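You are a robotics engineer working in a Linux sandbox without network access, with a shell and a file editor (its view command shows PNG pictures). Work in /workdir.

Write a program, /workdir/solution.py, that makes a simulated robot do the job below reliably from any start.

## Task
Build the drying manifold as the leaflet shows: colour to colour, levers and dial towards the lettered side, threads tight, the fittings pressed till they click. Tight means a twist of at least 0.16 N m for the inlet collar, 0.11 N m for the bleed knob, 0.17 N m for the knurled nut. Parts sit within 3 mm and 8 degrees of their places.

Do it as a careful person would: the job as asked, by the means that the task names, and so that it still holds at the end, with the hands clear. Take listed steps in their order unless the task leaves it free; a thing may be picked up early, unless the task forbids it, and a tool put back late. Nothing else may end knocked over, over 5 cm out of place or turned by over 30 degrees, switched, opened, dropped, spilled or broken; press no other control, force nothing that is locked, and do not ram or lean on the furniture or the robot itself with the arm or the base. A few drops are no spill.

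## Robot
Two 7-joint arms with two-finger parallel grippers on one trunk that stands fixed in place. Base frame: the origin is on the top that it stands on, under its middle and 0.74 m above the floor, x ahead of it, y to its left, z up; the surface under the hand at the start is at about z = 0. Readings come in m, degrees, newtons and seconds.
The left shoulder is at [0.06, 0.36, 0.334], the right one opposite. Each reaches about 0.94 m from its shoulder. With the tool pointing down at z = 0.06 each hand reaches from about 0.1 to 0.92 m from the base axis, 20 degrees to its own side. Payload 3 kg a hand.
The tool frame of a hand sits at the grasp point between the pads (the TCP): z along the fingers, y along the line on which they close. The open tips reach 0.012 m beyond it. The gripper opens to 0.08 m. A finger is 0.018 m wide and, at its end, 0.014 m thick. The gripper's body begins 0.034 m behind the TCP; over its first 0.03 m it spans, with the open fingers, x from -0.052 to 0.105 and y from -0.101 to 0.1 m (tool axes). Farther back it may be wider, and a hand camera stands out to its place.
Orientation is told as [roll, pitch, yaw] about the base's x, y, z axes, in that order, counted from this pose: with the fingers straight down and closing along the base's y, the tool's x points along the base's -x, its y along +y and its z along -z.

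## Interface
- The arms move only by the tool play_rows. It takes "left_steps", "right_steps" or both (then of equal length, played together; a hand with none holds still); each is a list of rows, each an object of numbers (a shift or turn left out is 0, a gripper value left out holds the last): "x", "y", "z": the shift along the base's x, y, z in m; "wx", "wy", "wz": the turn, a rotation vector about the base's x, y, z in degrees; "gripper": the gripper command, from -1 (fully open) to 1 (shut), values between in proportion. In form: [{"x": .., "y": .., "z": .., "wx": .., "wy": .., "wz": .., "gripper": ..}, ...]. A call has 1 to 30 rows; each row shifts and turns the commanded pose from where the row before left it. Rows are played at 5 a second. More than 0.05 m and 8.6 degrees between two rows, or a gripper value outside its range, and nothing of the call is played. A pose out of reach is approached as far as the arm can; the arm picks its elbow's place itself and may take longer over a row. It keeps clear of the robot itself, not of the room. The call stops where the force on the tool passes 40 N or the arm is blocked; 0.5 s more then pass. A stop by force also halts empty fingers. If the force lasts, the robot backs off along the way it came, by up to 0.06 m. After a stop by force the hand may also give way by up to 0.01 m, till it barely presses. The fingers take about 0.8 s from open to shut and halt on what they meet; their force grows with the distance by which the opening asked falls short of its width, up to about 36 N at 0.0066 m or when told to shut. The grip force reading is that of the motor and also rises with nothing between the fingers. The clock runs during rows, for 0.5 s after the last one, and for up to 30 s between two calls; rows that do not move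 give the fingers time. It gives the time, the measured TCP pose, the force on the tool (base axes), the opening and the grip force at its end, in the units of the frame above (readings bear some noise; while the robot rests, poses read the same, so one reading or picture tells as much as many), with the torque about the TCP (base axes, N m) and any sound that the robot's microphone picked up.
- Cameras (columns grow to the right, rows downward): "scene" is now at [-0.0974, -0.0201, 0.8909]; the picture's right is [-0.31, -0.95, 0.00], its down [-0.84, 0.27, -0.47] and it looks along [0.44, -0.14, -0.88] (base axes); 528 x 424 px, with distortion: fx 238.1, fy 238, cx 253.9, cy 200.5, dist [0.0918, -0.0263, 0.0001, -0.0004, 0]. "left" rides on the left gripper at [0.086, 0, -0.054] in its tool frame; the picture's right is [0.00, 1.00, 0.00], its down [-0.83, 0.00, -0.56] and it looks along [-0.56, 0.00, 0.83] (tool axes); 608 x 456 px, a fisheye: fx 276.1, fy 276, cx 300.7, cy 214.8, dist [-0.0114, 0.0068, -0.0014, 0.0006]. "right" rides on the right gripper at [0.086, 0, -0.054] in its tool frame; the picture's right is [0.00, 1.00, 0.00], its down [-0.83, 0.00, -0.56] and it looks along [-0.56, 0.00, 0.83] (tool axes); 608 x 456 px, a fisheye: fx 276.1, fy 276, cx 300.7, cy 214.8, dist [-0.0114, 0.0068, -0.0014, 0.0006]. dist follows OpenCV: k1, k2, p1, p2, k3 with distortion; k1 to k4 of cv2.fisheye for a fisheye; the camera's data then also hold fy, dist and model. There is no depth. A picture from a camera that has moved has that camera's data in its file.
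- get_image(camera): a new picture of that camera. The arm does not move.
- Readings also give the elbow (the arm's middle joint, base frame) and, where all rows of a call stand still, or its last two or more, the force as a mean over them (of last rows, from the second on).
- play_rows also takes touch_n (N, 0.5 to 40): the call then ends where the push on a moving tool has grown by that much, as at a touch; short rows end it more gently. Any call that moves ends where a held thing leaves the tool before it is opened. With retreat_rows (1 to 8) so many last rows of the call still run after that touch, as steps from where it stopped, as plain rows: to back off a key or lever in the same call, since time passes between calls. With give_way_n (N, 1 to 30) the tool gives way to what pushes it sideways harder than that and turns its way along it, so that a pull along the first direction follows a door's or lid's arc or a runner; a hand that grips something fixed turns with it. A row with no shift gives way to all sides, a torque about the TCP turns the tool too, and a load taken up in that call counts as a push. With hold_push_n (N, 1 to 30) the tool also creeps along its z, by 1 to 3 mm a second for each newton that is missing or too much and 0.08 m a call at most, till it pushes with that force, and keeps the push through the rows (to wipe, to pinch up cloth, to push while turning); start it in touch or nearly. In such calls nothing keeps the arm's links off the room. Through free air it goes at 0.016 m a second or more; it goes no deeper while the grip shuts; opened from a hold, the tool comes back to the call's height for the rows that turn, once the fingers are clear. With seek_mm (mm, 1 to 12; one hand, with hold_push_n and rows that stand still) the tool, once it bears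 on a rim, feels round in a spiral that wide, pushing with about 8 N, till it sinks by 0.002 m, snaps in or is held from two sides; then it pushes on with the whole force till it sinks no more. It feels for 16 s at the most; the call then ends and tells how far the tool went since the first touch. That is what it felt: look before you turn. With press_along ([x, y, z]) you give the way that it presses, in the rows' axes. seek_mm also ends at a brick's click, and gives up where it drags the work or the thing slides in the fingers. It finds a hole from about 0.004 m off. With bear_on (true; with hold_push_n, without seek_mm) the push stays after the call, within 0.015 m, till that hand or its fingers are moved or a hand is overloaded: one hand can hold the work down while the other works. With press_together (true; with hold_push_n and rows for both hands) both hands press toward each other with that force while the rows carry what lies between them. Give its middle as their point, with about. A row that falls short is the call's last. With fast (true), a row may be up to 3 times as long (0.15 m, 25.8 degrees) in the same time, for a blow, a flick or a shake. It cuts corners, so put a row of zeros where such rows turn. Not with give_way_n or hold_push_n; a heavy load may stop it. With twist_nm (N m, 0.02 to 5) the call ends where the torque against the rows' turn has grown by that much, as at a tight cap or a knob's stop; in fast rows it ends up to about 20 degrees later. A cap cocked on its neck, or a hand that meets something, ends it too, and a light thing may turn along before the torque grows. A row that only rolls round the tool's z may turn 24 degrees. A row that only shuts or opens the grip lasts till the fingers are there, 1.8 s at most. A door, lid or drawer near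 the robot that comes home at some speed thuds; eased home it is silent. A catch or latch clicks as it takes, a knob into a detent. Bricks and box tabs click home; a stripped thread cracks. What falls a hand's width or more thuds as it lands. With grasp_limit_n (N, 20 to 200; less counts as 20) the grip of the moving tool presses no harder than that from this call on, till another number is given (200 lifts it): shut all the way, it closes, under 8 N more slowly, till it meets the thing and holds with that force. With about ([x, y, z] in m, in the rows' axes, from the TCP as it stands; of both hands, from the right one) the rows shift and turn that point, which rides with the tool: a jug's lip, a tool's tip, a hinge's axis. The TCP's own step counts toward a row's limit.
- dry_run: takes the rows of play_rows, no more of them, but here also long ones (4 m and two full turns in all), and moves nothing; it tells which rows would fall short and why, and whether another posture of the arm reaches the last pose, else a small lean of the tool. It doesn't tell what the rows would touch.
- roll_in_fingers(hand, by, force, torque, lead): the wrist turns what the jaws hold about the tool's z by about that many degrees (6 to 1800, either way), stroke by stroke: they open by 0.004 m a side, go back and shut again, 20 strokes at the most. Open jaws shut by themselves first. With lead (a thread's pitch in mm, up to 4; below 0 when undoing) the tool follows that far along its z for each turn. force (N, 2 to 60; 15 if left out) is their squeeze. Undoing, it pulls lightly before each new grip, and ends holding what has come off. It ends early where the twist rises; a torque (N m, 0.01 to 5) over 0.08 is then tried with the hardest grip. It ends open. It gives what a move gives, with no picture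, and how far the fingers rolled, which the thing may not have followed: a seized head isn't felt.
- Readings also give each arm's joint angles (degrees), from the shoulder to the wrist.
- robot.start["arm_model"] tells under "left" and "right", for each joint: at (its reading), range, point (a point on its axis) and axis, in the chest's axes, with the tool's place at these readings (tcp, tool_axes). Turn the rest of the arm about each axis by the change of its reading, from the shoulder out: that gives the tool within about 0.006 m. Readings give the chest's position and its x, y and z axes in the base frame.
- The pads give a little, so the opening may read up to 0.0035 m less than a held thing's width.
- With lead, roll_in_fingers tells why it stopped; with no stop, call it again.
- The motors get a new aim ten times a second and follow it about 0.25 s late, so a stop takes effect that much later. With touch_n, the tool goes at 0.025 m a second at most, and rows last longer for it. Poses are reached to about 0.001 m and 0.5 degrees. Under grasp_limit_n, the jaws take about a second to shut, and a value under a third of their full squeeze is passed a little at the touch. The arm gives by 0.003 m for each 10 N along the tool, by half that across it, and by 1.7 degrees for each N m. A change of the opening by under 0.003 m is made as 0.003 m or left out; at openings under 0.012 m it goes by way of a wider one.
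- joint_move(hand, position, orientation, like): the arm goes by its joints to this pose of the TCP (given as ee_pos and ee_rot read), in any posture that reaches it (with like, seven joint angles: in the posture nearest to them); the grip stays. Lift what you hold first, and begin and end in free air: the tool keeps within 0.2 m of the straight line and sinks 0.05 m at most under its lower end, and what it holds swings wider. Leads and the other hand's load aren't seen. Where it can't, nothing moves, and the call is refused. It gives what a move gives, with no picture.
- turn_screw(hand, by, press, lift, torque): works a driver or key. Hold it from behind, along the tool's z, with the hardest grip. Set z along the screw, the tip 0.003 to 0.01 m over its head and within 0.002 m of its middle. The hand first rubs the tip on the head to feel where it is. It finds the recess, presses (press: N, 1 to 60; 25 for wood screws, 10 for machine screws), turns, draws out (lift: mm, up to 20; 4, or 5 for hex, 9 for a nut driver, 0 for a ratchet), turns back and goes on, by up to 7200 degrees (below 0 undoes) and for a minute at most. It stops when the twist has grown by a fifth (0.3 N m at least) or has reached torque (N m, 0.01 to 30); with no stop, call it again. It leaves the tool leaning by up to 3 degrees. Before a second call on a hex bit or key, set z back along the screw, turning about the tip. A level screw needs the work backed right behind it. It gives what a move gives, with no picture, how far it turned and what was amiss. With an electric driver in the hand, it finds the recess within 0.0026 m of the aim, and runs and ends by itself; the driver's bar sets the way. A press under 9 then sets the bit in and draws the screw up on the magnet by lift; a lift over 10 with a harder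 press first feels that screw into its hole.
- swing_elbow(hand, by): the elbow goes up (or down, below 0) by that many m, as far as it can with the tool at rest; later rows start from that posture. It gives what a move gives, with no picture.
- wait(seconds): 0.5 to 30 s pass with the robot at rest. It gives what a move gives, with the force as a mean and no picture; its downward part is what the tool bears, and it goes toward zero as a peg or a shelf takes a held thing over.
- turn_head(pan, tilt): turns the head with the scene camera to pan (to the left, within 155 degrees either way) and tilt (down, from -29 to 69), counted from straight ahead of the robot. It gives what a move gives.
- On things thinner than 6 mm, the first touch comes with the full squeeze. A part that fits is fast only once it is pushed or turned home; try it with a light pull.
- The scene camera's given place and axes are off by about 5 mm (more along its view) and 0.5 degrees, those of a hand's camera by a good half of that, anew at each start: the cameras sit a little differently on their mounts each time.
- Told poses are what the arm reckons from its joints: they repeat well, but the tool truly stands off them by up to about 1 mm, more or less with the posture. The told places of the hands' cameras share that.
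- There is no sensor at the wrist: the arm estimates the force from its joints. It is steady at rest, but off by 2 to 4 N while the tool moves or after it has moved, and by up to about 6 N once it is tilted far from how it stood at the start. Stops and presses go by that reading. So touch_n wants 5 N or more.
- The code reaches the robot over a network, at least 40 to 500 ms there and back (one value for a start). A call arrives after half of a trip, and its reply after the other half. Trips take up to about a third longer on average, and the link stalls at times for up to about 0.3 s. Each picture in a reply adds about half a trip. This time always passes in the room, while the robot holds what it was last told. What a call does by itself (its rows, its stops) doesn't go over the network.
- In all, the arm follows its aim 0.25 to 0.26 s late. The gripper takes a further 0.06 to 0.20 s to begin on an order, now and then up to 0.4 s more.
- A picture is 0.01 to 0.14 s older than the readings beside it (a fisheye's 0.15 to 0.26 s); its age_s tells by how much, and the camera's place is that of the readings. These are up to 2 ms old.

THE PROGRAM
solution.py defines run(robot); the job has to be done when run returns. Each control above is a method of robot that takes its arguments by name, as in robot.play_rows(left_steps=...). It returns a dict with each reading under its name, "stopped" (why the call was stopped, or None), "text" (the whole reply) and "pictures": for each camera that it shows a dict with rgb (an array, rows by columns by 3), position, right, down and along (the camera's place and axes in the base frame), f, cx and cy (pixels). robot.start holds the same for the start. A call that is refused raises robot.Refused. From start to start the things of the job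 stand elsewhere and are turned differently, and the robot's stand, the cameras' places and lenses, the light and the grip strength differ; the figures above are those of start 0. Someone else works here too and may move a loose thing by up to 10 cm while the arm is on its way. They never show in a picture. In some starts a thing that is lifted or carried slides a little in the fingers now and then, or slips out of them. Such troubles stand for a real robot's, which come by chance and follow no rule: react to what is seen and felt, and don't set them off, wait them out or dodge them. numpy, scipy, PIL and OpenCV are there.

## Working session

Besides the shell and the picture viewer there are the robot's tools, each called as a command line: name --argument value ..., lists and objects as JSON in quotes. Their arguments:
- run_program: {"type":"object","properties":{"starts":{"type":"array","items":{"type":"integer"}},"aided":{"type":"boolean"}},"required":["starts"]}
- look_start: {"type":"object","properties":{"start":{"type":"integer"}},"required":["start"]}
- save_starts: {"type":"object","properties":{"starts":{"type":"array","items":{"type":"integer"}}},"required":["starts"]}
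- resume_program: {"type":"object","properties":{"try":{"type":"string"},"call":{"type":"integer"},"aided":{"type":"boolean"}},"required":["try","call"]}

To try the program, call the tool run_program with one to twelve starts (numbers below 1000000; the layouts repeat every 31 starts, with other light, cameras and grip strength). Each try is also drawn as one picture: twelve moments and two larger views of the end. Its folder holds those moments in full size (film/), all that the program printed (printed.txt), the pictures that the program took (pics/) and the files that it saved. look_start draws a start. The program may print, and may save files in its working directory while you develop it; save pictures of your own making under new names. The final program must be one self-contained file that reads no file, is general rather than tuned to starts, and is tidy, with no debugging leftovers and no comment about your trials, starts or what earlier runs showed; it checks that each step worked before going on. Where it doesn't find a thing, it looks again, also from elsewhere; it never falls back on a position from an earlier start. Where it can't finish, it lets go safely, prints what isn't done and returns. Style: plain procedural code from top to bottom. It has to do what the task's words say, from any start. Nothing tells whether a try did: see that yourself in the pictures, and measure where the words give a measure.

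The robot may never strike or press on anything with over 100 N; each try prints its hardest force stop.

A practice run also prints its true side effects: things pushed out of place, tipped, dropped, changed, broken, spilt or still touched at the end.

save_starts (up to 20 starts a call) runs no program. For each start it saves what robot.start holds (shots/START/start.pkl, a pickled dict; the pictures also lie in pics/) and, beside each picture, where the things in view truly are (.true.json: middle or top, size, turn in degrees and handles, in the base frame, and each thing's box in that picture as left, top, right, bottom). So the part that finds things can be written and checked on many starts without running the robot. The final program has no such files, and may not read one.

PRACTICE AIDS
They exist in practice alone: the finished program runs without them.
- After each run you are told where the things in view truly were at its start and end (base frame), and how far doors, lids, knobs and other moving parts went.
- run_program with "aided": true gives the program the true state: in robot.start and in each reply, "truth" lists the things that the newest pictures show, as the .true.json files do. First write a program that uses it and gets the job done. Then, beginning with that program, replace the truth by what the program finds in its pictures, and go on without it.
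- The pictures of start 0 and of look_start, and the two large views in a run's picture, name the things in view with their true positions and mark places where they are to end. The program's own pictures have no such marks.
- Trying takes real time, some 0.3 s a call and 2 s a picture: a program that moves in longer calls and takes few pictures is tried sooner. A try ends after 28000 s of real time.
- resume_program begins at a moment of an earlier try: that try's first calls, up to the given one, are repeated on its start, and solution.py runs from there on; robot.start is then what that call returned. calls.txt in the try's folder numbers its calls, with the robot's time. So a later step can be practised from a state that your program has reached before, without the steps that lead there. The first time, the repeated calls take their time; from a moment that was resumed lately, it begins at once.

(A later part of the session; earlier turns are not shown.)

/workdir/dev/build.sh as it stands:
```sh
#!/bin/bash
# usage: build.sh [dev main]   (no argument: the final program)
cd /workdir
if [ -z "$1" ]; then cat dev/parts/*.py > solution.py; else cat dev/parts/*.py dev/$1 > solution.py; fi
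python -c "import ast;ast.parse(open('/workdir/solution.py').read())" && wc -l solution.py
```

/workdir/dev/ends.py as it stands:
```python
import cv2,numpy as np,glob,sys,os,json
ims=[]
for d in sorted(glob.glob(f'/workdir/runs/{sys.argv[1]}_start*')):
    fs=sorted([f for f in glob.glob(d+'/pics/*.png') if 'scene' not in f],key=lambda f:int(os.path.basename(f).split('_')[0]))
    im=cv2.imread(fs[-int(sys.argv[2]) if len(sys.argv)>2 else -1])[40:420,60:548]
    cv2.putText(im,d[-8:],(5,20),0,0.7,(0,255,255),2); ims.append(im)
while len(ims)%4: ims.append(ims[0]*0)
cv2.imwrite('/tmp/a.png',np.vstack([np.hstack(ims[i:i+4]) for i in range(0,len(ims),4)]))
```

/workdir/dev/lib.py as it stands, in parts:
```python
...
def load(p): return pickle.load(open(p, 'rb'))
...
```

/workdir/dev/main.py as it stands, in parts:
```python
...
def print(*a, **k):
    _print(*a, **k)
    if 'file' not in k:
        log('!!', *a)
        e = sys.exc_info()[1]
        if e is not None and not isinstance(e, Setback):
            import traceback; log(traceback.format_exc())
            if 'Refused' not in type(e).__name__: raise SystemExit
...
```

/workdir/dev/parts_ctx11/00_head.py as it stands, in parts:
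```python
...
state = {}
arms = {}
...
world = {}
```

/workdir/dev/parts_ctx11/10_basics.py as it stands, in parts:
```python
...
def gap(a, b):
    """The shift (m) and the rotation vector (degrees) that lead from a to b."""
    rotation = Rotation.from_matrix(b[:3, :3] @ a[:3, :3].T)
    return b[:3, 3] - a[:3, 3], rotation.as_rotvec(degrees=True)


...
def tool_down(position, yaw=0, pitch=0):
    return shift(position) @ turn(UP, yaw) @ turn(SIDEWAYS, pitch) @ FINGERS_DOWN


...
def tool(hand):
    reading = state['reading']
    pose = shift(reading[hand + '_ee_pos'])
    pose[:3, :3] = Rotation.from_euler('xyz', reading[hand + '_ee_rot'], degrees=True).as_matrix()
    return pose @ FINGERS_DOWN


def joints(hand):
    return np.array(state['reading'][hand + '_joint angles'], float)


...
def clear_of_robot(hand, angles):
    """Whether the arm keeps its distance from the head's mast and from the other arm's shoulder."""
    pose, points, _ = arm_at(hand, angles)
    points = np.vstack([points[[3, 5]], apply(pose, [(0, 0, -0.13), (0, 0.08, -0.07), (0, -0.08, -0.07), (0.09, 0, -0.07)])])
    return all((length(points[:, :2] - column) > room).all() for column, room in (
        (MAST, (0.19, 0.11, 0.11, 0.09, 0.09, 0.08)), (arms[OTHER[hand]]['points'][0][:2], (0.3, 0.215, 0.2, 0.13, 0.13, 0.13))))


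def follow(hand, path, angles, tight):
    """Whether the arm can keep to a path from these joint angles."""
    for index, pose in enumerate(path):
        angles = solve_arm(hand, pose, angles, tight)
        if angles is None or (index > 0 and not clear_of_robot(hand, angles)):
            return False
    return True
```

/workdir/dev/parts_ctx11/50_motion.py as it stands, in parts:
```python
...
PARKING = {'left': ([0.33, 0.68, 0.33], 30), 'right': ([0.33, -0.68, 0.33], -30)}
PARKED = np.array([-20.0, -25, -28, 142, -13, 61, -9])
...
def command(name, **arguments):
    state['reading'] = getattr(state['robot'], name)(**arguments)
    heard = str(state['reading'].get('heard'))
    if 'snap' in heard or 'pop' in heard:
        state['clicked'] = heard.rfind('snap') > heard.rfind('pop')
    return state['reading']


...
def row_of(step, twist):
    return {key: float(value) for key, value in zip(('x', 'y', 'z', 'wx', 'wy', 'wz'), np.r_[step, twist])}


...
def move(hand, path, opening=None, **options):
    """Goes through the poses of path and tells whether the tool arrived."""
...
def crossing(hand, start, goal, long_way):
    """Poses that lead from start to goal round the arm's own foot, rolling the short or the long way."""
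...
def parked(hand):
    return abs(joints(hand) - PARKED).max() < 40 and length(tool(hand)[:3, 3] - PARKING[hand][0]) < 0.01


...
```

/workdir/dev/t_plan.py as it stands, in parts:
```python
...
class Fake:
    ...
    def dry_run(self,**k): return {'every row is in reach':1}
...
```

run_program --starts '[225,226,231,232,235,237,238,239,240,241]' --aided false

```text
start 225: the program ran to its end; ended at 1602 s after 877 calls; force stops 1, the hardest at 40 N; side effects: mf bleed is still touched; picture: runs/041_start225/film.png
truly, at the start (base frame, m): manifold block middle [0.405, -0.18, 0.04], turned -90.0 degrees; pleated filter middle [0.578, 0.106, 0.021], turned 57.0 degrees; hanging eye middle [0.258, -0.122, 0.037], turned -77.0 degrees; inlet collar middle [0.441, 0.108, 0.034], turned -7.0 degrees; knurled nut middle [0.122, -0.215, 0.01], turned 137.0 degrees; knurled nut middle [0.216, -0.361, 0.019], turned -2.0 degrees; bleed knob middle [0.338, -0.474, 0.026], turned -90.0 degrees; pressure gauge middle [0.457, -0.447, 0.018], turned -145.0 degrees; blanking stopper middle [0.315, -0.124, 0.019], turned -91.0 degrees; blanking stopper middle [0.494, 0.019, 0.019], turned -124.0 degrees; red valve middle [0.285, 0.054, 0.017], turned 165.0 degrees; blue valve middle [0.433, 0.04, 0.017], turned 6.0 degrees; yellow valve middle [0.229, 0.051, 0.017], turned -174.0 degrees; green valve middle [0.389, 0.006, 0.036], turned -90.0 degrees; red hose tail middle [0.441, -0.388, 0.018], turned 87.0 degrees; blue hose tail middle [0.338, -0.37, 0.035], turned -90.0 degrees
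truly, at the end (base frame, m): manifold block middle [0.406, -0.179, 0.04], turned -90.0 degrees; pleated filter middle [0.433, -0.067, 0.054], turned 89.0 degrees; hanging eye middle [0.435, -0.171, 0.077], turned -90.0 degrees; inlet collar middle [0.433, -0.066, 0.074], turned -3.0 degrees; knurled nut middle [0.434, -0.128, 0.064], turned 23.0 degrees; knurled nut middle [0.434, -0.212, 0.064], turned -106.0 degrees; bleed knob middle [0.339, -0.474, 0.317], turned -91.0 degrees; pressure gauge middle [0.457, -0.446, 0.018], turned -146.0 degrees; blanking stopper middle [0.314, -0.124, 0.019], turned -177.0 degrees; blanking stopper middle [0.493, 0.02, 0.019], turned 151.0 degrees; red valve middle [0.286, 0.055, 0.017], turned 167.0 degrees; blue valve middle [0.264, 0.103, 0.017], turned -86.0 degrees; yellow valve middle [0.229, 0.052, 0.017], turned -172.0 degrees; green valve middle [0.39, 0.006, 0.036], turned -90.0 degrees; red hose tail middle [0.438, -0.384, 0.018], turned 134.0 degrees; blue hose tail middle [0.339, -0.37, 0.035], turned -90.0 degrees
collar: it is no longer there
nut: it left the fingers
knob: the arm finds no way to its side
knob: the arm finds no way to its side
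knob: the arm finds no way to its side
knob: the arm finds no way to its side
knob: the arm finds no way to its side
knob: the arm finds no way to its side
knob: the arm finds no way to its side
letting go: the arm finds no way to its side
letting go: the arm finds no way to its side
letting go: the arm finds no way to its side
letting go: the arm finds no way to its side
letting go: the arm finds no way to its side
letting go: the arm finds no way to its side
letting go: the arm finds no way to its side
Not done: knob, gauge, stopper, stopper, red valve, blue valve, yellow valve, green valve, red tail, blue tail, yellow tail, green tail

start 226: the program ran to its end; ended at 2670 s after 1588 calls; force stops 0; side effects: none; picture: runs/041_start226/film.png
truly, at the start (base frame, m): manifold block middle [0.405, -0.18, 0.04], turned -90.0 degrees; pleated filter middle [0.478, 0.025, 0.03], turned -90.0 degrees; hanging eye middle [0.27, -0.16, 0.037], turned 58.0 degrees; inlet collar middle [0.473, 0.105, 0.034], turned -90.0 degrees; knurled nut middle [0.223, -0.257, 0.019], turned -29.0 degrees; knurled nut middle [0.141, -0.196, 0.01], turned -178.0 degrees; bleed knob middle [0.484, -0.457, 0.022], turned -163.0 degrees; pressure gauge middle [0.393, -0.422, 0.045], turned -90.0 degrees; blanking stopper middle [0.214, 0.067, 0.019], turned 35.0 degrees; blanking stopper middle [0.393, 0.058, 0.026], turned -90.0 degrees; red valve middle [0.277, -0.08, 0.017], turned -24.0 degrees; blue valve middle [0.389, 0.11, 0.036], turned -90.0 degrees; yellow valve middle [0.229, 0.154, 0.008], turned 92.0 degrees; green valve middle [0.506, -0.123, 0.017], turned 86.0 degrees; red hose tail middle [0.445, -0.437, 0.017], turned -174.0 degrees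; blue hose tail middle [0.441, -0.369, 0.017], turned -149.0 degrees
truly, at the end (base frame, m): manifold block middle [0.404, -0.179, 0.04], turned -90.0 degrees; hanging eye middle [0.432, -0.17, 0.077], turned 90.0 degrees; inlet collar middle [0.432, -0.067, 0.074], turned -90.0 degrees; knurled nut middle [0.432, -0.213, 0.064], turned 37.0 degrees; knurled nut middle [0.432, -0.129, 0.064], turned -114.0 degrees; bleed knob middle [0.432, -0.305, 0.05], turned -149.0 degrees; pressure gauge middle [0.432, -0.257, 0.069], turned -90.0 degrees; blanking stopper middle [0.366, -0.155, 0.05], turned -101.0 degrees; blanking stopper middle [0.366, -0.251, 0.05], turned -47.0 degrees; red valve middle [0.362, -0.058, 0.06], turned -88.0 degrees; blue valve middle [0.362, -0.106, 0.06], turned -92.0 degrees; yellow valve middle [0.362, -0.202, 0.06], turned -90.0 degrees; green valve middle [0.361, -0.299, 0.06], turned -90.0 degrees; red hose tail middle [0.366, -0.058, 0.094], turned -100.0 degrees; blue hose tail middle [0.366, -0.106, 0.094], turned 13.0 degrees; yellow hose tail middle [0.365, -0.202, 0.094], turned 101.0 degrees
blue tail: it is no longer there
The manifold is built.

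start 231: the program ran to its end; ended at 2545 s after 1516 calls; force stops 1, the hardest at 43 N; side effects: none; picture: runs/041_start231/film.png
truly, at the start (base frame, m): manifold block middle [0.405, 0.12, 0.04], turned -90.0 degrees; pleated filter middle [0.493, 0.343, 0.03], turned 15.0 degrees; hanging eye middle [0.275, 0.203, 0.037], turned 79.0 degrees; inlet collar middle [0.473, 0.405, 0.034], turned -90.0 degrees; knurled nut middle [0.109, 0.063, 0.01], turned -41.0 degrees; knurled nut middle [0.215, 0.037, 0.019], turned -41.0 degrees; bleed knob middle [0.44, -0.073, 0.022], turned -171.0 degrees; pressure gauge middle [0.488, -0.17, 0.018], turned -65.0 degrees; blanking stopper middle [0.279, 0.397, 0.019], turned -178.0 degrees; blanking stopper middle [0.574, 0.364, 0.01], turned -174.0 degrees; red valve middle [0.327, 0.358, 0.036], turned -90.0 degrees; blue valve middle [0.389, 0.41, 0.036], turned -90.0 degrees; yellow valve middle [0.327, 0.306, 0.036], turned -90.0 degrees; green valve middle [0.553, 0.415, 0.014], turned 133.0 degrees; red hose tail middle [0.393, -0.174, 0.035], turned -90.0 degrees; blue hose tail middle [0.444, -0.179, 0.017], turned -142.0 degrees
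truly, at the end (base frame, m): manifold block middle [0.404, 0.121, 0.04], turned -90.0 degrees; hanging eye middle [0.433, 0.129, 0.077], turned 89.0 degrees; inlet collar middle [0.433, 0.233, 0.074], turned -77.0 degrees; knurled nut middle [0.432, 0.087, 0.064], turned -38.0 degrees; knurled nut middle [0.433, 0.171, 0.064], turned 26.0 degrees; bleed knob middle [0.431, -0.005, 0.05], turned -102.0 degrees; pressure gauge middle [0.432, 0.043, 0.069], turned -91.0 degrees; blanking stopper middle [0.367, 0.145, 0.05], turned -125.0 degrees; blanking stopper middle [0.366, 0.049, 0.05], turned -101.0 degrees; red valve middle [0.363, 0.241, 0.06], turned -90.0 degrees; blue valve middle [0.363, 0.193, 0.06], turned -90.0 degrees; yellow valve middle [0.362, 0.097, 0.06], turned -89.0 degrees; green valve middle [0.361, 0.002, 0.06], turned -91.0 degrees; red hose tail middle [0.367, 0.241, 0.094], turned -89.0 degrees; blue hose tail middle [0.367, 0.193, 0.094], turned 101.0 degrees; yellow hose tail middle [0.366, 0.098, 0.094], turned -81.0 degrees
green valve: the hands cannot meet
green tail: it is no longer there
The manifold is built.

start 232: the program ran to its end; ended at 3204 s after 1695 calls; force stops 0; side effects: none; picture: runs/041_start232/film.png
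truly, at the start (base frame, m): manifold block middle [0.405, -0.18, 0.04], turned -90.0 degrees; pleated filter middle [0.469, 0.064, 0.03], turned -152.0 degrees; hanging eye middle [0.279, -0.205, 0.037], turned -117.0 degrees; inlet collar middle [0.643, 0.093, 0.025], turned 37.0 degrees; knurled nut middle [0.208, -0.277, 0.019], turned -112.0 degrees; knurled nut middle [0.194, -0.384, 0.019], turned 146.0 degrees; bleed knob middle [0.338, -0.474, 0.026], turned -90.0 degrees; pressure gauge middle [0.493, -0.37, 0.018], turned -77.0 degrees; blanking stopper middle [0.25, 0.111, 0.019], turned -179.0 degrees; blanking stopper middle [0.476, 0.13, 0.019], turned -176.0 degrees; red valve middle [0.253, -0.012, 0.017], turned -135.0 degrees; blue valve middle [0.508, -0.117, 0.017], turned -86.0 degrees; yellow valve middle [0.244, 0.071, 0.017], turned 28.0 degrees; green valve middle [0.389, 0.006, 0.036], turned -90.0 degrees; red hose tail middle [0.431, -0.394, 0.018], turned 135.0 degrees; blue hose tail middle [0.338, -0.37, 0.035], turned -90.0 degrees
truly, at the end (base frame, m): manifold block middle [0.406, -0.177, 0.04], turned -90.0 degrees; hanging eye middle [0.434, -0.169, 0.077], turned -90.0 degrees; inlet collar middle [0.434, -0.065, 0.074], turned 137.0 degrees; knurled nut middle [0.434, -0.127, 0.064], turned -134.0 degrees; knurled nut middle [0.434, -0.211, 0.064], turned 165.0 degrees; bleed knob middle [0.433, -0.303, 0.05], turned -77.0 degrees; pressure gauge middle [0.434, -0.255, 0.069], turned -90.0 degrees; blanking stopper middle [0.368, -0.249, 0.05], turned -98.0 degrees; blanking stopper middle [0.368, -0.153, 0.05], turned -103.0 degrees; red valve middle [0.364, -0.057, 0.06], turned -91.0 degrees; blue valve middle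 [0.364, -0.105, 0.06], turned -92.0 degrees; yellow valve middle [0.364, -0.201, 0.06], turned -91.0 degrees; green valve middle [0.363, -0.297, 0.06], turned -87.0 degrees; red hose tail middle [0.369, -0.057, 0.094], turned -95.0 degrees; blue hose tail middle [0.368, -0.105, 0.094], turned -88.0 degrees; yellow hose tail middle [0.368, -0.202, 0.094], turned -99.0 degrees
nut: it left the fingers
green valve: it does not face the lettered side
yellow tail: stopped on the way
The manifold is built.

start 235: the program ran to its end; ended at 3660 s after 1756 calls; force stops 0; side effects: none; picture: runs/041_start235/film.png
truly, at the start (base frame, m): manifold block middle [0.405, -0.18, 0.04], turned -90.0 degrees; pleated filter middle [0.618, 0.085, 0.021], turned 99.0 degrees; hanging eye middle [0.262, -0.12, 0.037], turned 71.0 degrees; inlet collar middle [0.473, 0.105, 0.034], turned -90.0 degrees; knurled nut middle [0.247, -0.341, 0.019], turned 146.0 degrees; knurled nut middle [0.243, -0.257, 0.019], turned -19.0 degrees; bleed knob middle [0.338, -0.474, 0.026], turned -90.0 degrees; pressure gauge middle [0.438, -0.462, 0.018], turned 1.0 degrees; blanking stopper middle [0.223, 0.098, 0.019], turned -158.0 degrees; blanking stopper middle [0.477, 0.003, 0.019], turned 143.0 degrees; red valve middle [0.282, 0.014, 0.017], turned 62.0 degrees; blue valve middle [0.389, 0.11, 0.036], turned -90.0 degrees; yellow valve middle [0.296, 0.099, 0.018], turned -10.0 degrees; green valve middle [0.442, 0.024, 0.017], turned 19.0 degrees; red hose tail middle [0.45, -0.359, 0.018], turned -32.0 degrees; blue hose tail middle [0.338, -0.37, 0.035], turned -90.0 degrees
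truly, at the end (base frame, m): manifold block middle [0.403, -0.177, 0.04], turned -90.0 degrees; hanging eye middle [0.431, -0.169, 0.077], turned 90.0 degrees; inlet collar middle [0.431, -0.065, 0.074], turned -85.0 degrees; knurled nut middle [0.431, -0.127, 0.064], turned 115.0 degrees; knurled nut middle [0.431, -0.211, 0.064], turned -91.0 degrees; bleed knob middle [0.431, -0.303, 0.05], turned -88.0 degrees; pressure gauge middle [0.431, -0.255, 0.069], turned -90.0 degrees; blanking stopper middle [0.365, -0.153, 0.05], turned -107.0 degrees; blanking stopper middle [0.365, -0.249, 0.05], turned -79.0 degrees; red valve middle [0.361, -0.057, 0.06], turned -88.0 degrees; blue valve middle [0.361, -0.105, 0.06], turned -92.0 degrees; yellow valve middle [0.361, -0.201, 0.06], turned -89.0 degrees; green valve middle [0.361, -0.297, 0.06], turned -88.0 degrees; red hose tail middle [0.365, -0.057, 0.094], turned -55.0 degrees; blue hose tail middle [0.365, -0.105, 0.094], turned -86.0 degrees; yellow hose tail middle [0.366, -0.201, 0.094], turned -105.0 degrees
nut: it is no longer there
knob: the fingers met something
The manifold is built.

start 237: the program ran to its end; ended at 3267 s after 1808 calls; force stops 0; side effects: none; picture: runs/041_start237/film.png
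truly, at the start (base frame, m): manifold block middle [0.405, -0.18, 0.04], turned -90.0 degrees; pleated filter middle [0.478, 0.025, 0.03], turned -90.0 degrees; hanging eye middle [0.258, -0.18, 0.037], turned -90.0 degrees; inlet collar middle [0.635, 0.08, 0.025], turned 90.0 degrees; knurled nut middle [0.153, -0.129, 0.01], turned 39.0 degrees; knurled nut middle [0.2, -0.402, 0.019], turned 50.0 degrees; bleed knob middle [0.44, -0.375, 0.022], turned 111.0 degrees; pressure gauge middle [0.458, -0.461, 0.018], turned 17.0 degrees; blanking stopper middle [0.254, -0.009, 0.019], turned 109.0 degrees; blanking stopper middle [0.433, 0.033, 0.019], turned 79.0 degrees; red valve middle [0.29, 0.113, 0.017], turned -20.0 degrees; blue valve middle [0.441, 0.12, 0.017], turned -22.0 degrees; yellow valve middle [0.303, -0.143, 0.017], turned -101.0 degrees; green valve middle [0.389, 0.006, 0.036], turned -90.0 degrees; red hose tail middle [0.503, -0.367, 0.018], turned 156.0 degrees; blue hose tail middle [0.426, -0.457, 0.018], turned 74.0 degrees
truly, at the end (base frame, m): manifold block middle [0.404, -0.179, 0.04], turned -90.0 degrees; hanging eye middle [0.432, -0.171, 0.077], turned -90.0 degrees; inlet collar middle [0.433, -0.067, 0.074], turned 110.0 degrees; knurled nut middle [0.432, -0.213, 0.064], turned -55.0 degrees; knurled nut middle [0.432, -0.129, 0.064], turned -62.0 degrees; bleed knob middle [0.432, -0.305, 0.05], turned -147.0 degrees; pressure gauge middle [0.432, -0.257, 0.069], turned -90.0 degrees; blanking stopper middle [0.366, -0.155, 0.05], turned -82.0 degrees; blanking stopper middle [0.366, -0.251, 0.05], turned -104.0 degrees; red valve middle [0.362, -0.059, 0.06], turned -89.0 degrees; blue valve middle [0.362, -0.107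, 0.06], turned -91.0 degrees; yellow valve middle [0.362, -0.203, 0.06], turned -91.0 degrees; green valve middle [0.361, -0.299, 0.06], turned -91.0 degrees; red hose tail middle [0.366, -0.059, 0.094], turned -125.0 degrees; blue hose tail middle [0.366, -0.107, 0.094], turned 34.0 degrees; yellow hose tail middle [0.366, -0.203, 0.094], turned -57.0 degrees
The manifold is built.

start 238: the program ran to its end; ended at 2801 s after 1635 calls; force stops 0; side effects: none; picture: runs/041_start238/film.png
truly, at the start (base frame, m): manifold block middle [0.405, -0.03, 0.04], turned -90.0 degrees; pleated filter middle [0.478, 0.175, 0.03], turned -90.0 degrees; hanging eye middle [0.265, -0.073, 0.037], turned 96.0 degrees; inlet collar middle [0.473, 0.255, 0.034], turned -90.0 degrees; knurled nut middle [0.144, -0.068, 0.01], turned -162.0 degrees; knurled nut middle [0.236, -0.168, 0.019], turned -131.0 degrees; bleed knob middle [0.472, -0.226, 0.022], turned 1.0 degrees; pressure gauge middle [0.441, -0.319, 0.018], turned -44.0 degrees; blanking stopper middle [0.309, -0.03, 0.019], turned -179.0 degrees; blanking stopper middle [0.493, 0.011, 0.019], turned -166.0 degrees; red valve middle [0.301, 0.083, 0.017], turned -178.0 degrees; blue valve middle [0.389, 0.26, 0.036], turned -90.0 degrees; yellow valve middle [0.293, 0.183, 0.019], turned 18.0 degrees; green valve middle [0.553, 0.245, 0.008], turned -50.0 degrees; red hose tail middle [0.435, -0.233, 0.017], turned 61.0 degrees; blue hose tail middle [0.503, -0.263, 0.017], turned 150.0 degrees
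truly, at the end (base frame, m): manifold block middle [0.402, -0.029, 0.04], turned -90.0 degrees; hanging eye middle [0.431, -0.02, 0.077], turned 90.0 degrees; inlet collar middle [0.43, 0.083, 0.074], turned -106.0 degrees; knurled nut middle [0.43, -0.063, 0.064], turned 86.0 degrees; knurled nut middle [0.43, 0.021, 0.064], turned 114.0 degrees; bleed knob middle [0.43, -0.155, 0.05], turned -4.0 degrees; pressure gauge middle [0.43, -0.107, 0.069], turned -91.0 degrees; blanking stopper middle [0.364, -0.005, 0.05], turned -78.0 degrees; blanking stopper middle [0.364, -0.101, 0.05], turned -58.0 degrees; red valve middle [0.36, 0.091, 0.06], turned -88.0 degrees; blue valve middle [0.36, 0.043, 0.06], turned -90.0 degrees; yellow valve middle [0.36, -0.053, 0.06], turned -91.0 degrees; green valve middle [0.36, -0.149, 0.06], turned -92.0 degrees; red hose tail middle [0.364, 0.091, 0.094], turned -99.0 degrees; blue hose tail middle [0.364, 0.043, 0.094], turned 59.0 degrees; yellow hose tail middle [0.364, -0.053, 0.094], turned -33.0 degrees
green valve: the fingers did not close on it
blue valve: it left the fingers
blue tail: it is no longer there
The manifold is built.

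start 239: the program ran to its end; ended at 3225 s after 1533 calls; force stops 0; side effects: none; picture: runs/041_start239/film.png
truly, at the start (base frame, m): manifold block middle [0.405, -0.18, 0.04], turned -90.0 degrees; pleated filter middle [0.478, 0.025, 0.03], turned -90.0 degrees; hanging eye middle [0.192, -0.456, 0.037], turned -86.0 degrees; inlet collar middle [0.473, 0.105, 0.034], turned -90.0 degrees; knurled nut middle [0.179, -0.261, 0.01], turned -15.0 degrees; knurled nut middle [0.218, -0.332, 0.019], turned -92.0 degrees; bleed knob middle [0.502, -0.33, 0.022], turned -15.0 degrees; pressure gauge middle [0.393, -0.422, 0.045], turned -90.0 degrees; blanking stopper middle [0.215, 0.052, 0.019], turned 158.0 degrees; blanking stopper middle [0.565, 0.113, 0.01], turned 0.0 degrees; red valve middle [0.291, 0.038, 0.017], turned -170.0 degrees; blue valve middle [0.389, 0.11, 0.036], turned -90.0 degrees; yellow valve middle [0.276, -0.1, 0.017], turned -152.0 degrees; green valve middle [0.389, 0.006, 0.036], turned -90.0 degrees; red hose tail middle [0.473, -0.411, 0.017], turned -147.0 degrees; blue hose tail middle [0.342, -0.508, 0.008], turned -95.0 degrees
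truly, at the end (base frame, m): manifold block middle [0.405, -0.178, 0.04], turned -90.0 degrees; hanging eye middle [0.434, -0.17, 0.077], turned -90.0 degrees; inlet collar middle [0.432, -0.066, 0.074], turned -78.0 degrees; knurled nut middle [0.433, -0.212, 0.064], turned -134.0 degrees; knurled nut middle [0.433, -0.128, 0.064], turned 158.0 degrees; bleed knob middle [0.433, -0.304, 0.05], turned -5.0 degrees; pressure gauge middle [0.433, -0.256, 0.069], turned -90.0 degrees; blanking stopper middle [0.367, -0.25, 0.05], turned -102.0 degrees; blanking stopper middle [0.367, -0.154, 0.05], turned -168.0 degrees; red valve middle [0.362, -0.058, 0.06], turned -89.0 degrees; blue valve middle [0.363, -0.106, 0.06], turned -88.0 degrees; yellow valve middle [0.363, -0.202, 0.06], turned -89.0 degrees; green valve middle [0.363, -0.299, 0.06], turned -89.0 degrees; red hose tail middle [0.366, -0.058, 0.094], turned -99.0 degrees; blue hose tail middle [0.367, -0.106, 0.094], turned -99.0 degrees; yellow hose tail middle [0.366, -0.202, 0.094], turned -174.0 degrees
nut: it is no longer there
The manifold is built.

start 240: the program ran to its end; ended at 3447 s after 1580 calls; force stops 0; side effects: none; picture: runs/041_start240/film.png
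truly, at the start (base frame, m): manifold block middle [0.405, -0.18, 0.04], turned -90.0 degrees; pleated filter middle [0.478, 0.025, 0.03], turned -90.0 degrees; hanging eye middle [0.279, -0.325, 0.037], turned 55.0 degrees; inlet collar middle [0.525, 0.097, 0.034], turned -105.0 degrees; knurled nut middle [0.212, -0.195, 0.019], turned 110.0 degrees; knurled nut middle [0.205, -0.35, 0.019], turned 47.0 degrees; bleed knob middle [0.44, -0.457, 0.022], turned -48.0 degrees; pressure gauge middle [0.487, -0.479, 0.018], turned 115.0 degrees; blanking stopper middle [0.316, -0.2, 0.019], turned 170.0 degrees; blanking stopper middle [0.428, 0.051, 0.019], turned 105.0 degrees; red valve middle [0.243, 0.059, 0.017], turned -78.0 degrees; blue valve middle [0.389, 0.11, 0.036], turned -90.0 degrees; yellow valve middle [0.28, -0.058, 0.017], turned 54.0 degrees; green valve middle [0.389, 0.006, 0.036], turned -90.0 degrees; red hose tail middle [0.429, -0.381, 0.017], turned 154.0 degrees; blue hose tail middle [0.493, -0.109, 0.017], turned 87.0 degrees
truly, at the end (base frame, m): manifold block middle [0.404, -0.178, 0.04], turned -90.0 degrees; hanging eye middle [0.433, -0.17, 0.077], turned 89.0 degrees; inlet collar middle [0.433, -0.066, 0.074], turned -96.0 degrees; knurled nut middle [0.433, -0.128, 0.064], turned 45.0 degrees; knurled nut middle [0.432, -0.212, 0.064], turned -160.0 degrees; bleed knob middle [0.431, -0.304, 0.05], turned -38.0 degrees; pressure gauge middle [0.432, -0.256, 0.069], turned -90.0 degrees; blanking stopper middle [0.366, -0.249, 0.05], turned -80.0 degrees; blanking stopper middle [0.367, -0.153, 0.05], turned -125.0 degrees; red valve middle [0.363, -0.058, 0.06], turned -90.0 degrees; blue valve middle [0.363, -0.106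, 0.06], turned -88.0 degrees; yellow valve middle [0.362, -0.201, 0.06], turned -92.0 degrees; green valve middle [0.361, -0.297, 0.06], turned -91.0 degrees; red hose tail middle [0.367, -0.058, 0.094], turned 147.0 degrees; blue hose tail middle [0.366, -0.105, 0.094], turned 84.0 degrees; yellow hose tail middle [0.366, -0.201, 0.094], turned -76.0 degrees
The manifold is built.

start 241: the program ran to its end; ended at 2640 s after 1422 calls; force stops 0; side effects: none; picture: runs/041_start241/film.png
truly, at the start (base frame, m): manifold block middle [0.405, -0.18, 0.04], turned -90.0 degrees; pleated filter middle [0.45, 0.006, 0.03], turned 12.0 degrees; hanging eye middle [0.297, -0.283, 0.037], turned -100.0 degrees; inlet collar middle [0.473, 0.105, 0.034], turned -90.0 degrees; knurled nut middle [0.228, -0.282, 0.019], turned 177.0 degrees; knurled nut middle [0.213, -0.196, 0.019], turned -150.0 degrees; bleed knob middle [0.48, -0.394, 0.022], turned -85.0 degrees; pressure gauge middle [0.393, -0.422, 0.045], turned -90.0 degrees; blanking stopper middle [0.268, -0.01, 0.019], turned -87.0 degrees; blanking stopper middle [0.393, 0.058, 0.026], turned -90.0 degrees; red valve middle [0.233, 0.056, 0.017], turned 138.0 degrees; blue valve middle [0.389, 0.11, 0.036], turned -90.0 degrees; yellow valve middle [0.282, 0.083, 0.017], turned 108.0 degrees; green valve middle [0.389, 0.006, 0.036], turned -90.0 degrees; red hose tail middle [0.485, -0.464, 0.018], turned 138.0 degrees; blue hose tail middle [0.338, -0.37, 0.035], turned -90.0 degrees
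truly, at the end (base frame, m): manifold block middle [0.393, -0.18, 0.04], turned -92.0 degrees; hanging eye middle [0.422, -0.174, 0.077], turned -92.0 degrees; inlet collar middle [0.425, -0.069, 0.074], turned -87.0 degrees; knurled nut middle [0.42, -0.215, 0.064], turned 153.0 degrees; knurled nut middle [0.423, -0.131, 0.064], turned 99.0 degrees; bleed knob middle [0.416, -0.307, 0.05], turned -29.0 degrees; pressure gauge middle [0.418, -0.259, 0.069], turned -92.0 degrees; blanking stopper middle [0.356, -0.155, 0.05], turned 106.0 degrees; blanking stopper middle [0.352, -0.25, 0.05], turned -50.0 degrees; red valve middle [0.356, -0.058, 0.06], turned -91.0 degrees; blue valve middle [0.354, -0.106, 0.06], turned -92.0 degrees; yellow valve middle [0.35, -0.202, 0.06], turned -92.0 degrees; green valve middle [0.346, -0.298, 0.06], turned -90.0 degrees; red hose tail middle [0.36, -0.058, 0.094], turned -59.0 degrees; blue hose tail middle [0.358, -0.106, 0.094], turned -88.0 degrees; yellow hose tail middle [0.354, -0.202, 0.094], turned -3.0 degrees
The manifold is built.
```

```bash
cd /workdir; python dev/ends.py 041; sed -n '735,800p' runs/041_start225/calls.txt | awk '{printf "%s:%.1f:%s ", $1, $2-p, substr($4,1,4); p=$2} END{print ""}'; sed -n '801,880p' runs/041_start225/calls.txt | awk '{printf "%s:%.1f:%s ", $1, $2-p, substr($4,1,4); p=$2} END{print ""}'; ls runs/041_start225/pics | grep png | sort -n | tail -8 | tr '\n' ' '
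```

```text
735:1387.8:get_ 736:0.4:dry_ 737:0.3:dry_ 738:6.8:play 739:0.2:get_ 740:1.6:dry_ 741:0.3:dry_ 742:0.5:dry_ 743:0.3:dry_ 744:1.8:play 745:3.5:play 746:0.2:get_ 747:2.0:play 748:4.6:play 749:1.4:play 750:1.6:play 751:0.3:dry_ 752:1.3:play 753:0.9:dry_ 754:2.4:play 755:1.4:swin 756:1.5:swin 757:1.6:swin 758:1.6:play 759:0.3:dry_ 760:1.9:play 761:6.9:swin 762:1.4:swin 763:1.4:swin 764:1.6:play 765:0.3:dry_ 766:2.0:play 767:6.5:swin 768:1.4:swin 769:1.5:swin 770:1.5:play 771:0.3:dry_ 772:2.0:play 773:7.5:swin 774:1.4:swin 775:1.5:swin 776:1.5:play 777:0.3:dry_ 778:2.0:play 779:6.4:swin 780:1.5:swin 781:1.4:swin 782:1.6:play 783:0.3:dry_ 784:2.0:play 785:6.9:swin 786:1.5:swin 787:1.4:swin 788:1.6:play 789:0.3:dry_ 790:2.0:play 791:6.7:swin 792:1.4:swin 793:1.5:swin 794:1.5:play 795:0.3:dry_ 796:2.0:play 797:7.7:swin 798:1.5:swin 799:1.5:swin 800:1.5:play 
801:1520.3:dry_ 802:2.1:play 803:7.2:swin 804:1.5:swin 805:1.4:swin 806:1.6:play 807:0.3:dry_ 808:1.9:play 809:7.1:swin 810:1.4:swin 811:1.5:swin 812:1.5:play 813:0.3:dry_ 814:2.0:play 815:7.4:swin 816:1.5:swin 817:1.5:swin 818:1.5:play 819:0.3:dry_ 820:2.0:play 821:7.2:swin 822:1.5:swin 823:1.5:swin 824:1.5:play 825:0.3:dry_ 826:1.9:play 827:7.1:swin 828:1.5:swin 829:1.4:swin 830:1.6:play 831:0.3:dry_ 832:1.9:play 833:7.4:swin 834:1.4:swin 835:1.5:swin 
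632_left.png 636_left.png 644_left.png 658_left.png 786_left.png 791_right.png 795_right.png 802_right.png 
```

View /tmp/a.png

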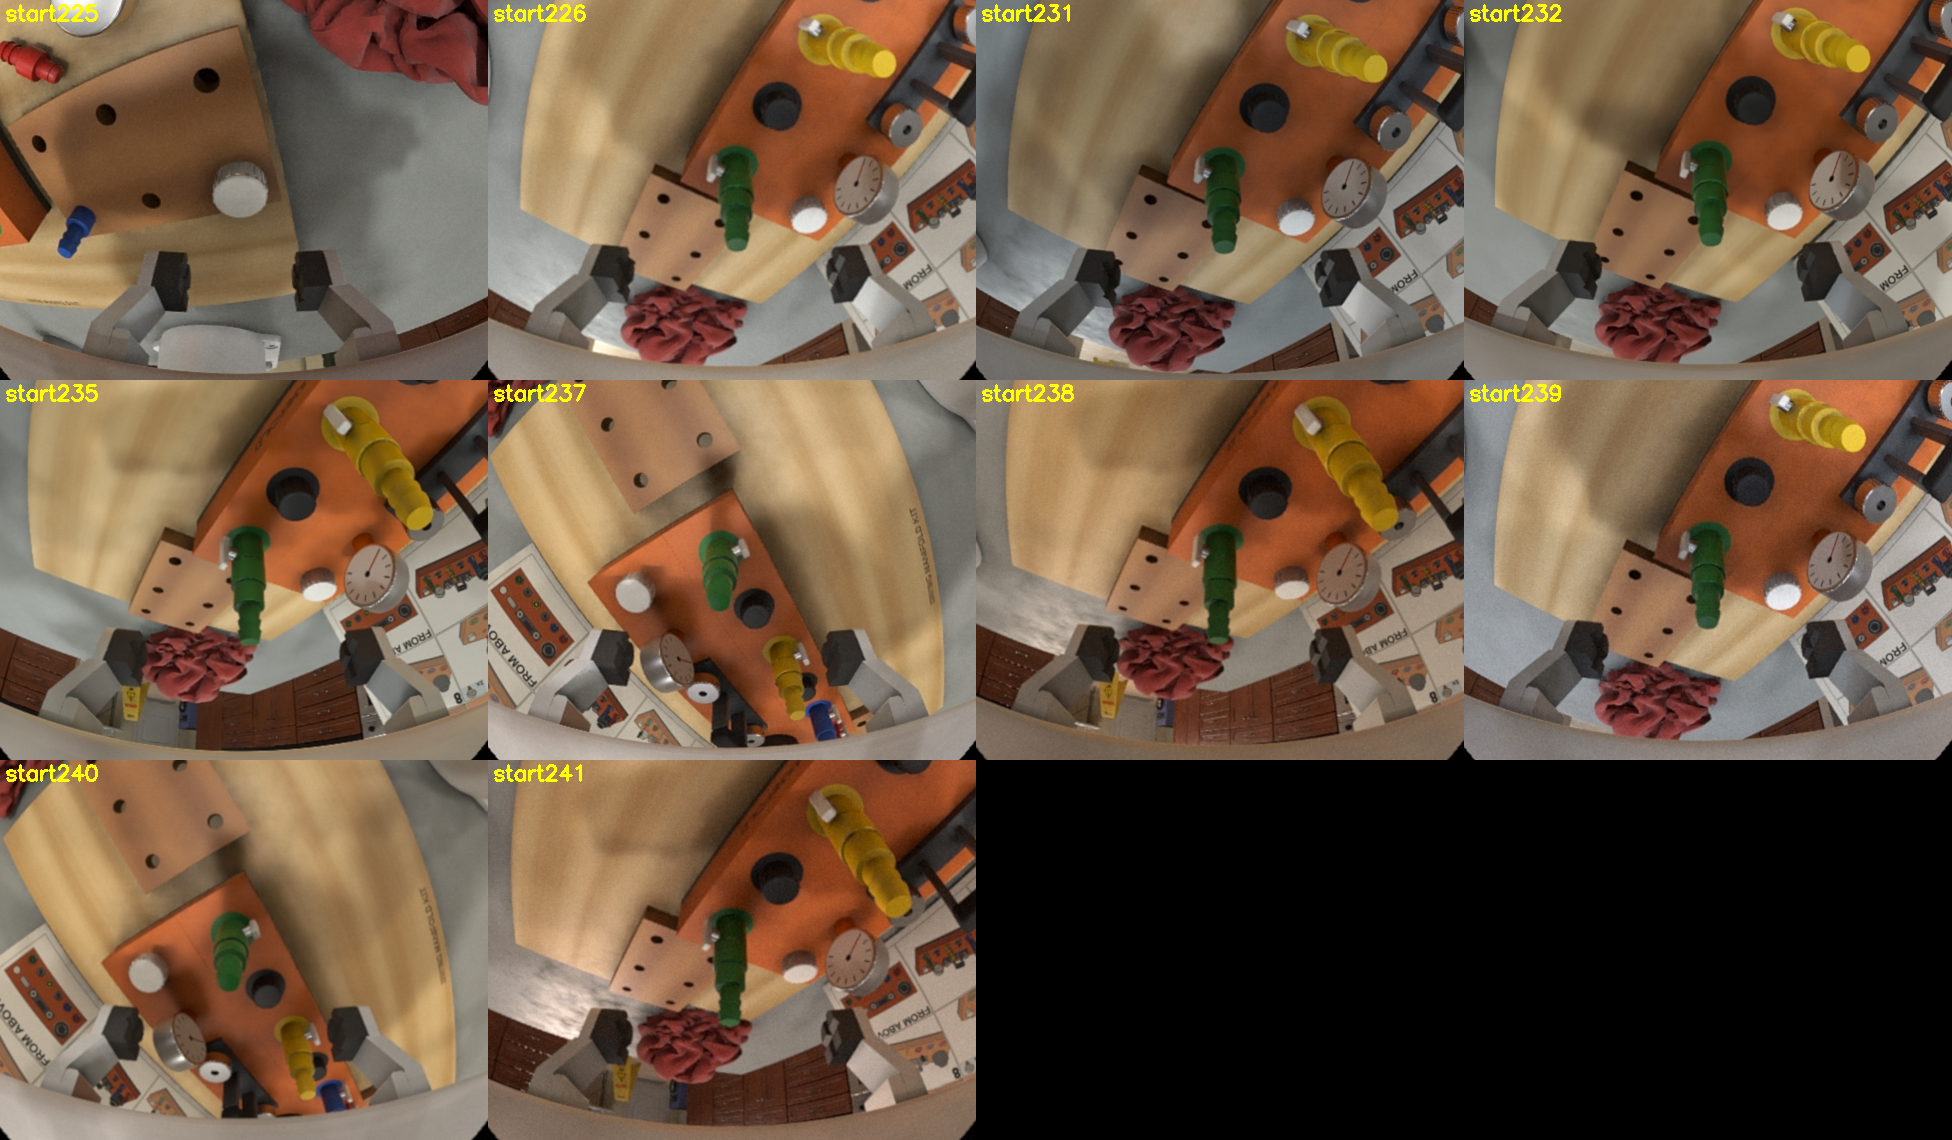

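View /workdir/runs/041_start225/film.png

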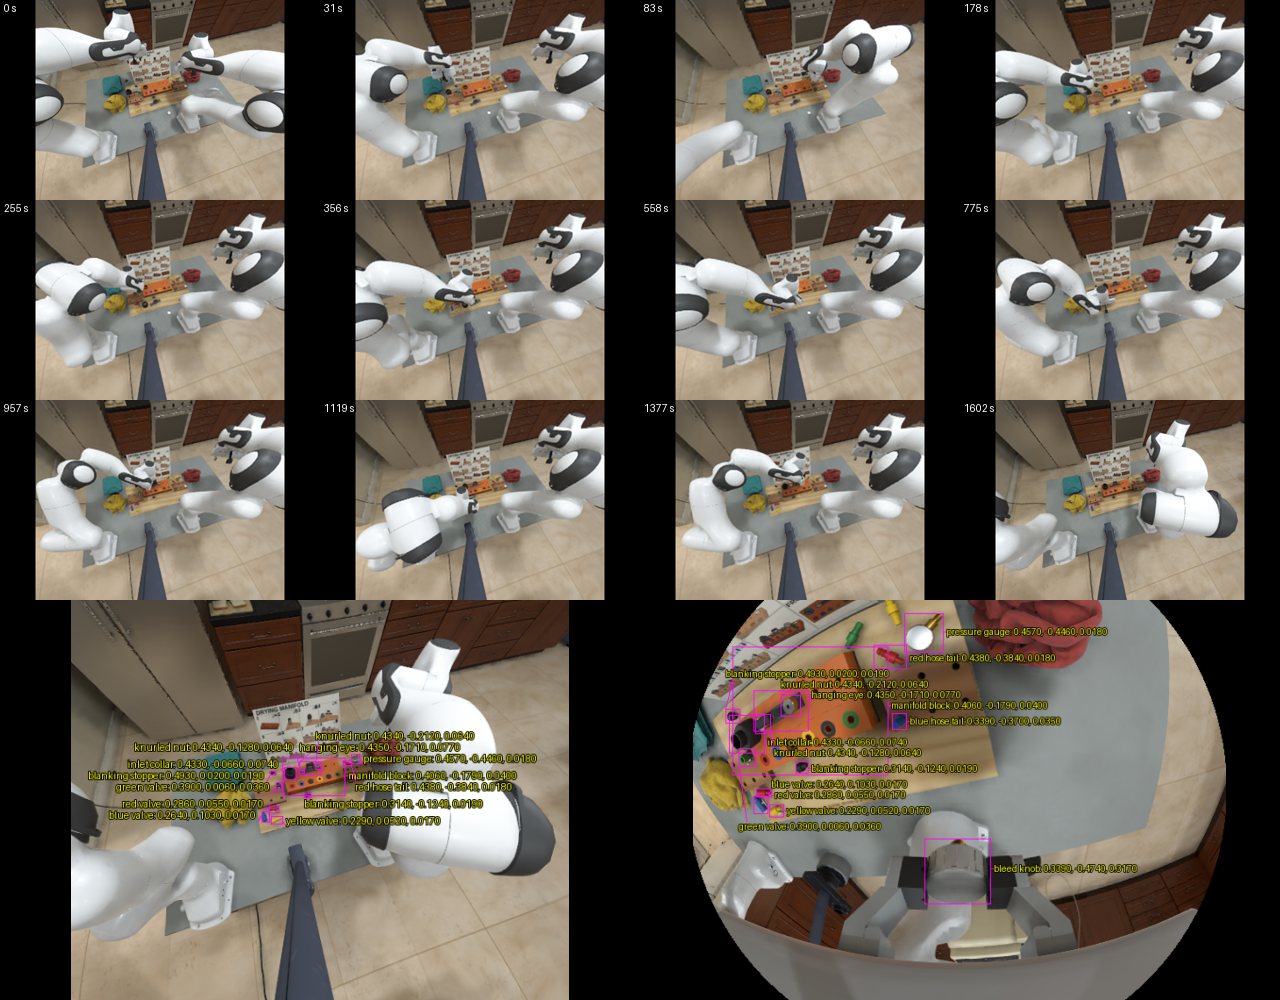

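```bash
cd /workdir && cat > dev/exp2.py <<'EOF'


def run(robot):
    import pickle
    ck = pickle.load(open('/tmp/w8.pkl', 'rb')); world.update(ck['world']); arms.update(ck['arms'])
    state.update(robot=robot, reading=robot.start, clicked=False)
    hand = 'right'
    def show(tag):
        r = state['reading']
        print(tag, str(r['stopped'])[:200], np.round(np.array(r['right_ee_pos']) * 1000, 1), r['right_ee_rot'], r['right_joint angles'], r['right_elbow'], 'clear', clear_of_robot(hand, joints(hand)))
    show('start')
    spot, yaw = PARKING[hand]
    for long_way in (False, True):
        path = crossing(hand, tool(hand), tool_down(spot, yaw), long_way)
        rows = [row_of(*gap(a, b)) for a, b in zip([tool(hand)] + path, path)]
        print('follow', follow(hand, path, joints(hand), True), robot.dry_run(right_steps=rows)['text'][:400])
    for like in (PARKED.tolist(),):
        try:
            command('joint_move', hand=hand, position=spot, orientation=[0, 0, yaw], like=like); show('jm')
        except robot.Refused as e:
            print('refused', e)
    for by in (0.3, -0.1, 0.3):
        print(command('swing_elbow', hand=hand, by=by)['text'][-300:]); show(f'swing {by}')
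    path = crossing(hand, tool(hand), tool_down(spot, yaw), False)
    print(move(hand, path)); show('moved')
    print('parked', parked(hand))
    try:
        command('joint_move', hand=hand, position=spot, orientation=[0, 0, yaw], like=PARKED.tolist()); show('jm')
    except robot.Refused as e:
        print('refused', e)
EOF
dev/build.sh exp2.py; grep -n "MAST\|ELBOW_" dev/parts/*.py | head
```

```text
1988 solution.py
dev/parts/00_head.py:15:MAST = np.array([-0.03, 0])
dev/parts/00_head.py:16:ELBOW_PULL = np.array([0, 0, 0.2, 0, 0.05, 0, 0])
dev/parts/00_head.py:17:ELBOW_RESERVE = np.array([0, 0, 0, 3.5, 0, 0, 0])
dev/parts/10_basics.py:136:        ease = np.maximum(low + 20 - angles, 0) - np.maximum(angles - high + 20, 0) - angles * ELBOW_PULL
dev/parts/10_basics.py:138:        angles = np.clip(angles + step * min(1, 25 / (abs(step).max() + 1e-9)), low + 1.5, high - 1.5 + ELBOW_RESERVE * tight)
dev/parts/10_basics.py:147:        (MAST, (0.19, 0.11, 0.11, 0.09, 0.09, 0.08)), (arms[OTHER[hand]]['points'][0][:2], (0.3, 0.215, 0.2, 0.13, 0.13, 0.13))))
```

resume_program --try "041_start225" --call 754

```text
start 225: the program ran to its end; ended at 1424 s after 8 calls; force stops 1, the hardest at 40 N; side effects: mf bleed is still touched; picture: runs/042_start225/film.png
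truly, at the start (base frame, m): manifold block middle [0.405, -0.18, 0.04], turned -90.0 degrees; pleated filter middle [0.578, 0.106, 0.021], turned 57.0 degrees; hanging eye middle [0.258, -0.122, 0.037], turned -77.0 degrees; inlet collar middle [0.441, 0.108, 0.034], turned -7.0 degrees; knurled nut middle [0.122, -0.215, 0.01], turned 137.0 degrees; knurled nut middle [0.216, -0.361, 0.019], turned -2.0 degrees; bleed knob middle [0.338, -0.474, 0.026], turned -90.0 degrees; pressure gauge middle [0.457, -0.447, 0.018], turned -145.0 degrees; blanking stopper middle [0.315, -0.124, 0.019], turned -91.0 degrees; blanking stopper middle [0.494, 0.019, 0.019], turned -124.0 degrees; red valve middle [0.285, 0.054, 0.017], turned 165.0 degrees; blue valve middle [0.433, 0.04, 0.017], turned 6.0 degrees; yellow valve middle [0.229, 0.051, 0.017], turned -174.0 degrees; green valve middle [0.389, 0.006, 0.036], turned -90.0 degrees; red hose tail middle [0.441, -0.388, 0.018], turned 87.0 degrees; blue hose tail middle [0.338, -0.37, 0.035], turned -90.0 degrees
truly, at the end (base frame, m): manifold block middle [0.406, -0.179, 0.04], turned -90.0 degrees; pleated filter middle [0.433, -0.067, 0.054], turned 89.0 degrees; hanging eye middle [0.435, -0.171, 0.077], turned -90.0 degrees; inlet collar middle [0.433, -0.066, 0.074], turned -3.0 degrees; knurled nut middle [0.434, -0.128, 0.064], turned 23.0 degrees; knurled nut middle [0.434, -0.212, 0.064], turned -106.0 degrees; bleed knob middle [0.339, -0.481, 0.317], turned -83.0 degrees; pressure gauge middle [0.457, -0.446, 0.018], turned -146.0 degrees; blanking stopper middle [0.314, -0.124, 0.019], turned -177.0 degrees; blanking stopper middle [0.493, 0.02, 0.019], turned 151.0 degrees; red valve middle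 [0.286, 0.055, 0.017], turned 167.0 degrees; blue valve middle [0.264, 0.103, 0.017], turned -86.0 degrees; yellow valve middle [0.229, 0.052, 0.017], turned -172.0 degrees; green valve middle [0.39, 0.006, 0.036], turned -90.0 degrees; red hose tail middle [0.438, -0.384, 0.018], turned 134.0 degrees; blue hose tail middle [0.339, -0.37, 0.035], turned -90.0 degrees
start None [ 337.7 -474.   330.2] [-2.8, 0.5, 165.0] [132.2, 50.0, -158.6, 158.9, 20.2, 70.6, -205.7] [-0.0472, -0.197, 0.5959] clear True
follow False right hand would fall short: row 2, 3, 4, 5, 6, 7, 8 (row 2: joint 3, 7 at its end (1 is at the shoulder); short by 0.022 m and 17.0 degrees; another posture of the arm reaches the last pose)
follow False every row is in reach
refused it found no way there; nothing moved
9.1, 16.1, 69.1, -201.8]
right_elbow: [-0.0609, -0.22, 0.6031]
right hand out of reach, approached as far as the arm can: row 1
chest position: [0.0001, -0.0002, 0.3341]
chest axes: [[1.0, 0.0, 0.0], [0.0, 1.0, 0.0], [0.0, 0.0, 1.0]]
head pan, tilt: [-16.6, 62.1]
stops so far: 1, the hardest at 40 N
swing 0.3 None [ 338.7 -474.4  330. ] [-2.7, 0.5, 164.9] [138.0, 48.4, -163.5, 159.1, 16.1, 69.1, -201.8] [-0.0609, -0.22, 0.6031] clear True
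8, 20.4, 70.5, -205.8]
right_elbow: [-0.0461, -0.1971, 0.5959]
right hand out of reach, approached as far as the arm can: row 1
chest position: [0.0001, -0.0002, 0.3341]
chest axes: [[1.0, 0.0, 0.0], [0.0, 1.0, 0.0], [0.0, 0.0, 1.0]]
head pan, tilt: [-16.6, 62.1]
stops so far: 1, the hardest at 40 N
swing -0.1 None [ 338.8 -474.1  330.2] [-2.7, 0.6, 165.0] [132.0, 49.9, -158.3, 158.8, 20.4, 70.5, -205.8] [-0.0461, -0.1971, 0.5959] clear True
.1, 16.2, 69.1, -201.9]
right_elbow: [-0.0611, -0.219, 0.6032]
right hand out of reach, approached as far as the arm can: row 1
chest position: [0.0001, -0.0002, 0.3341]
chest axes: [[1.0, 0.0, 0.0], [0.0, 1.0, 0.0], [0.0, 0.0, 1.0]]
head pan, tilt: [-16.6, 62.1]
stops so far: 1, the hardest at 40 N
swing 0.3 None [ 338.7 -474.2  330. ] [-2.7, 0.5, 165.0] [137.9, 48.4, -163.4, 159.1, 16.2, 69.1, -201.9] [-0.0611, -0.219, 0.6032] clear True
False
moved None [ 339.  -481.1  330.2] [-2.3, 0.6, 171.4] [137.3, 47.5, -163.7, 158.7, 15.3, 68.7, -208.7] [-0.0561, -0.2212, 0.606] clear True
parked False
refused it found no way there; nothing moved
```

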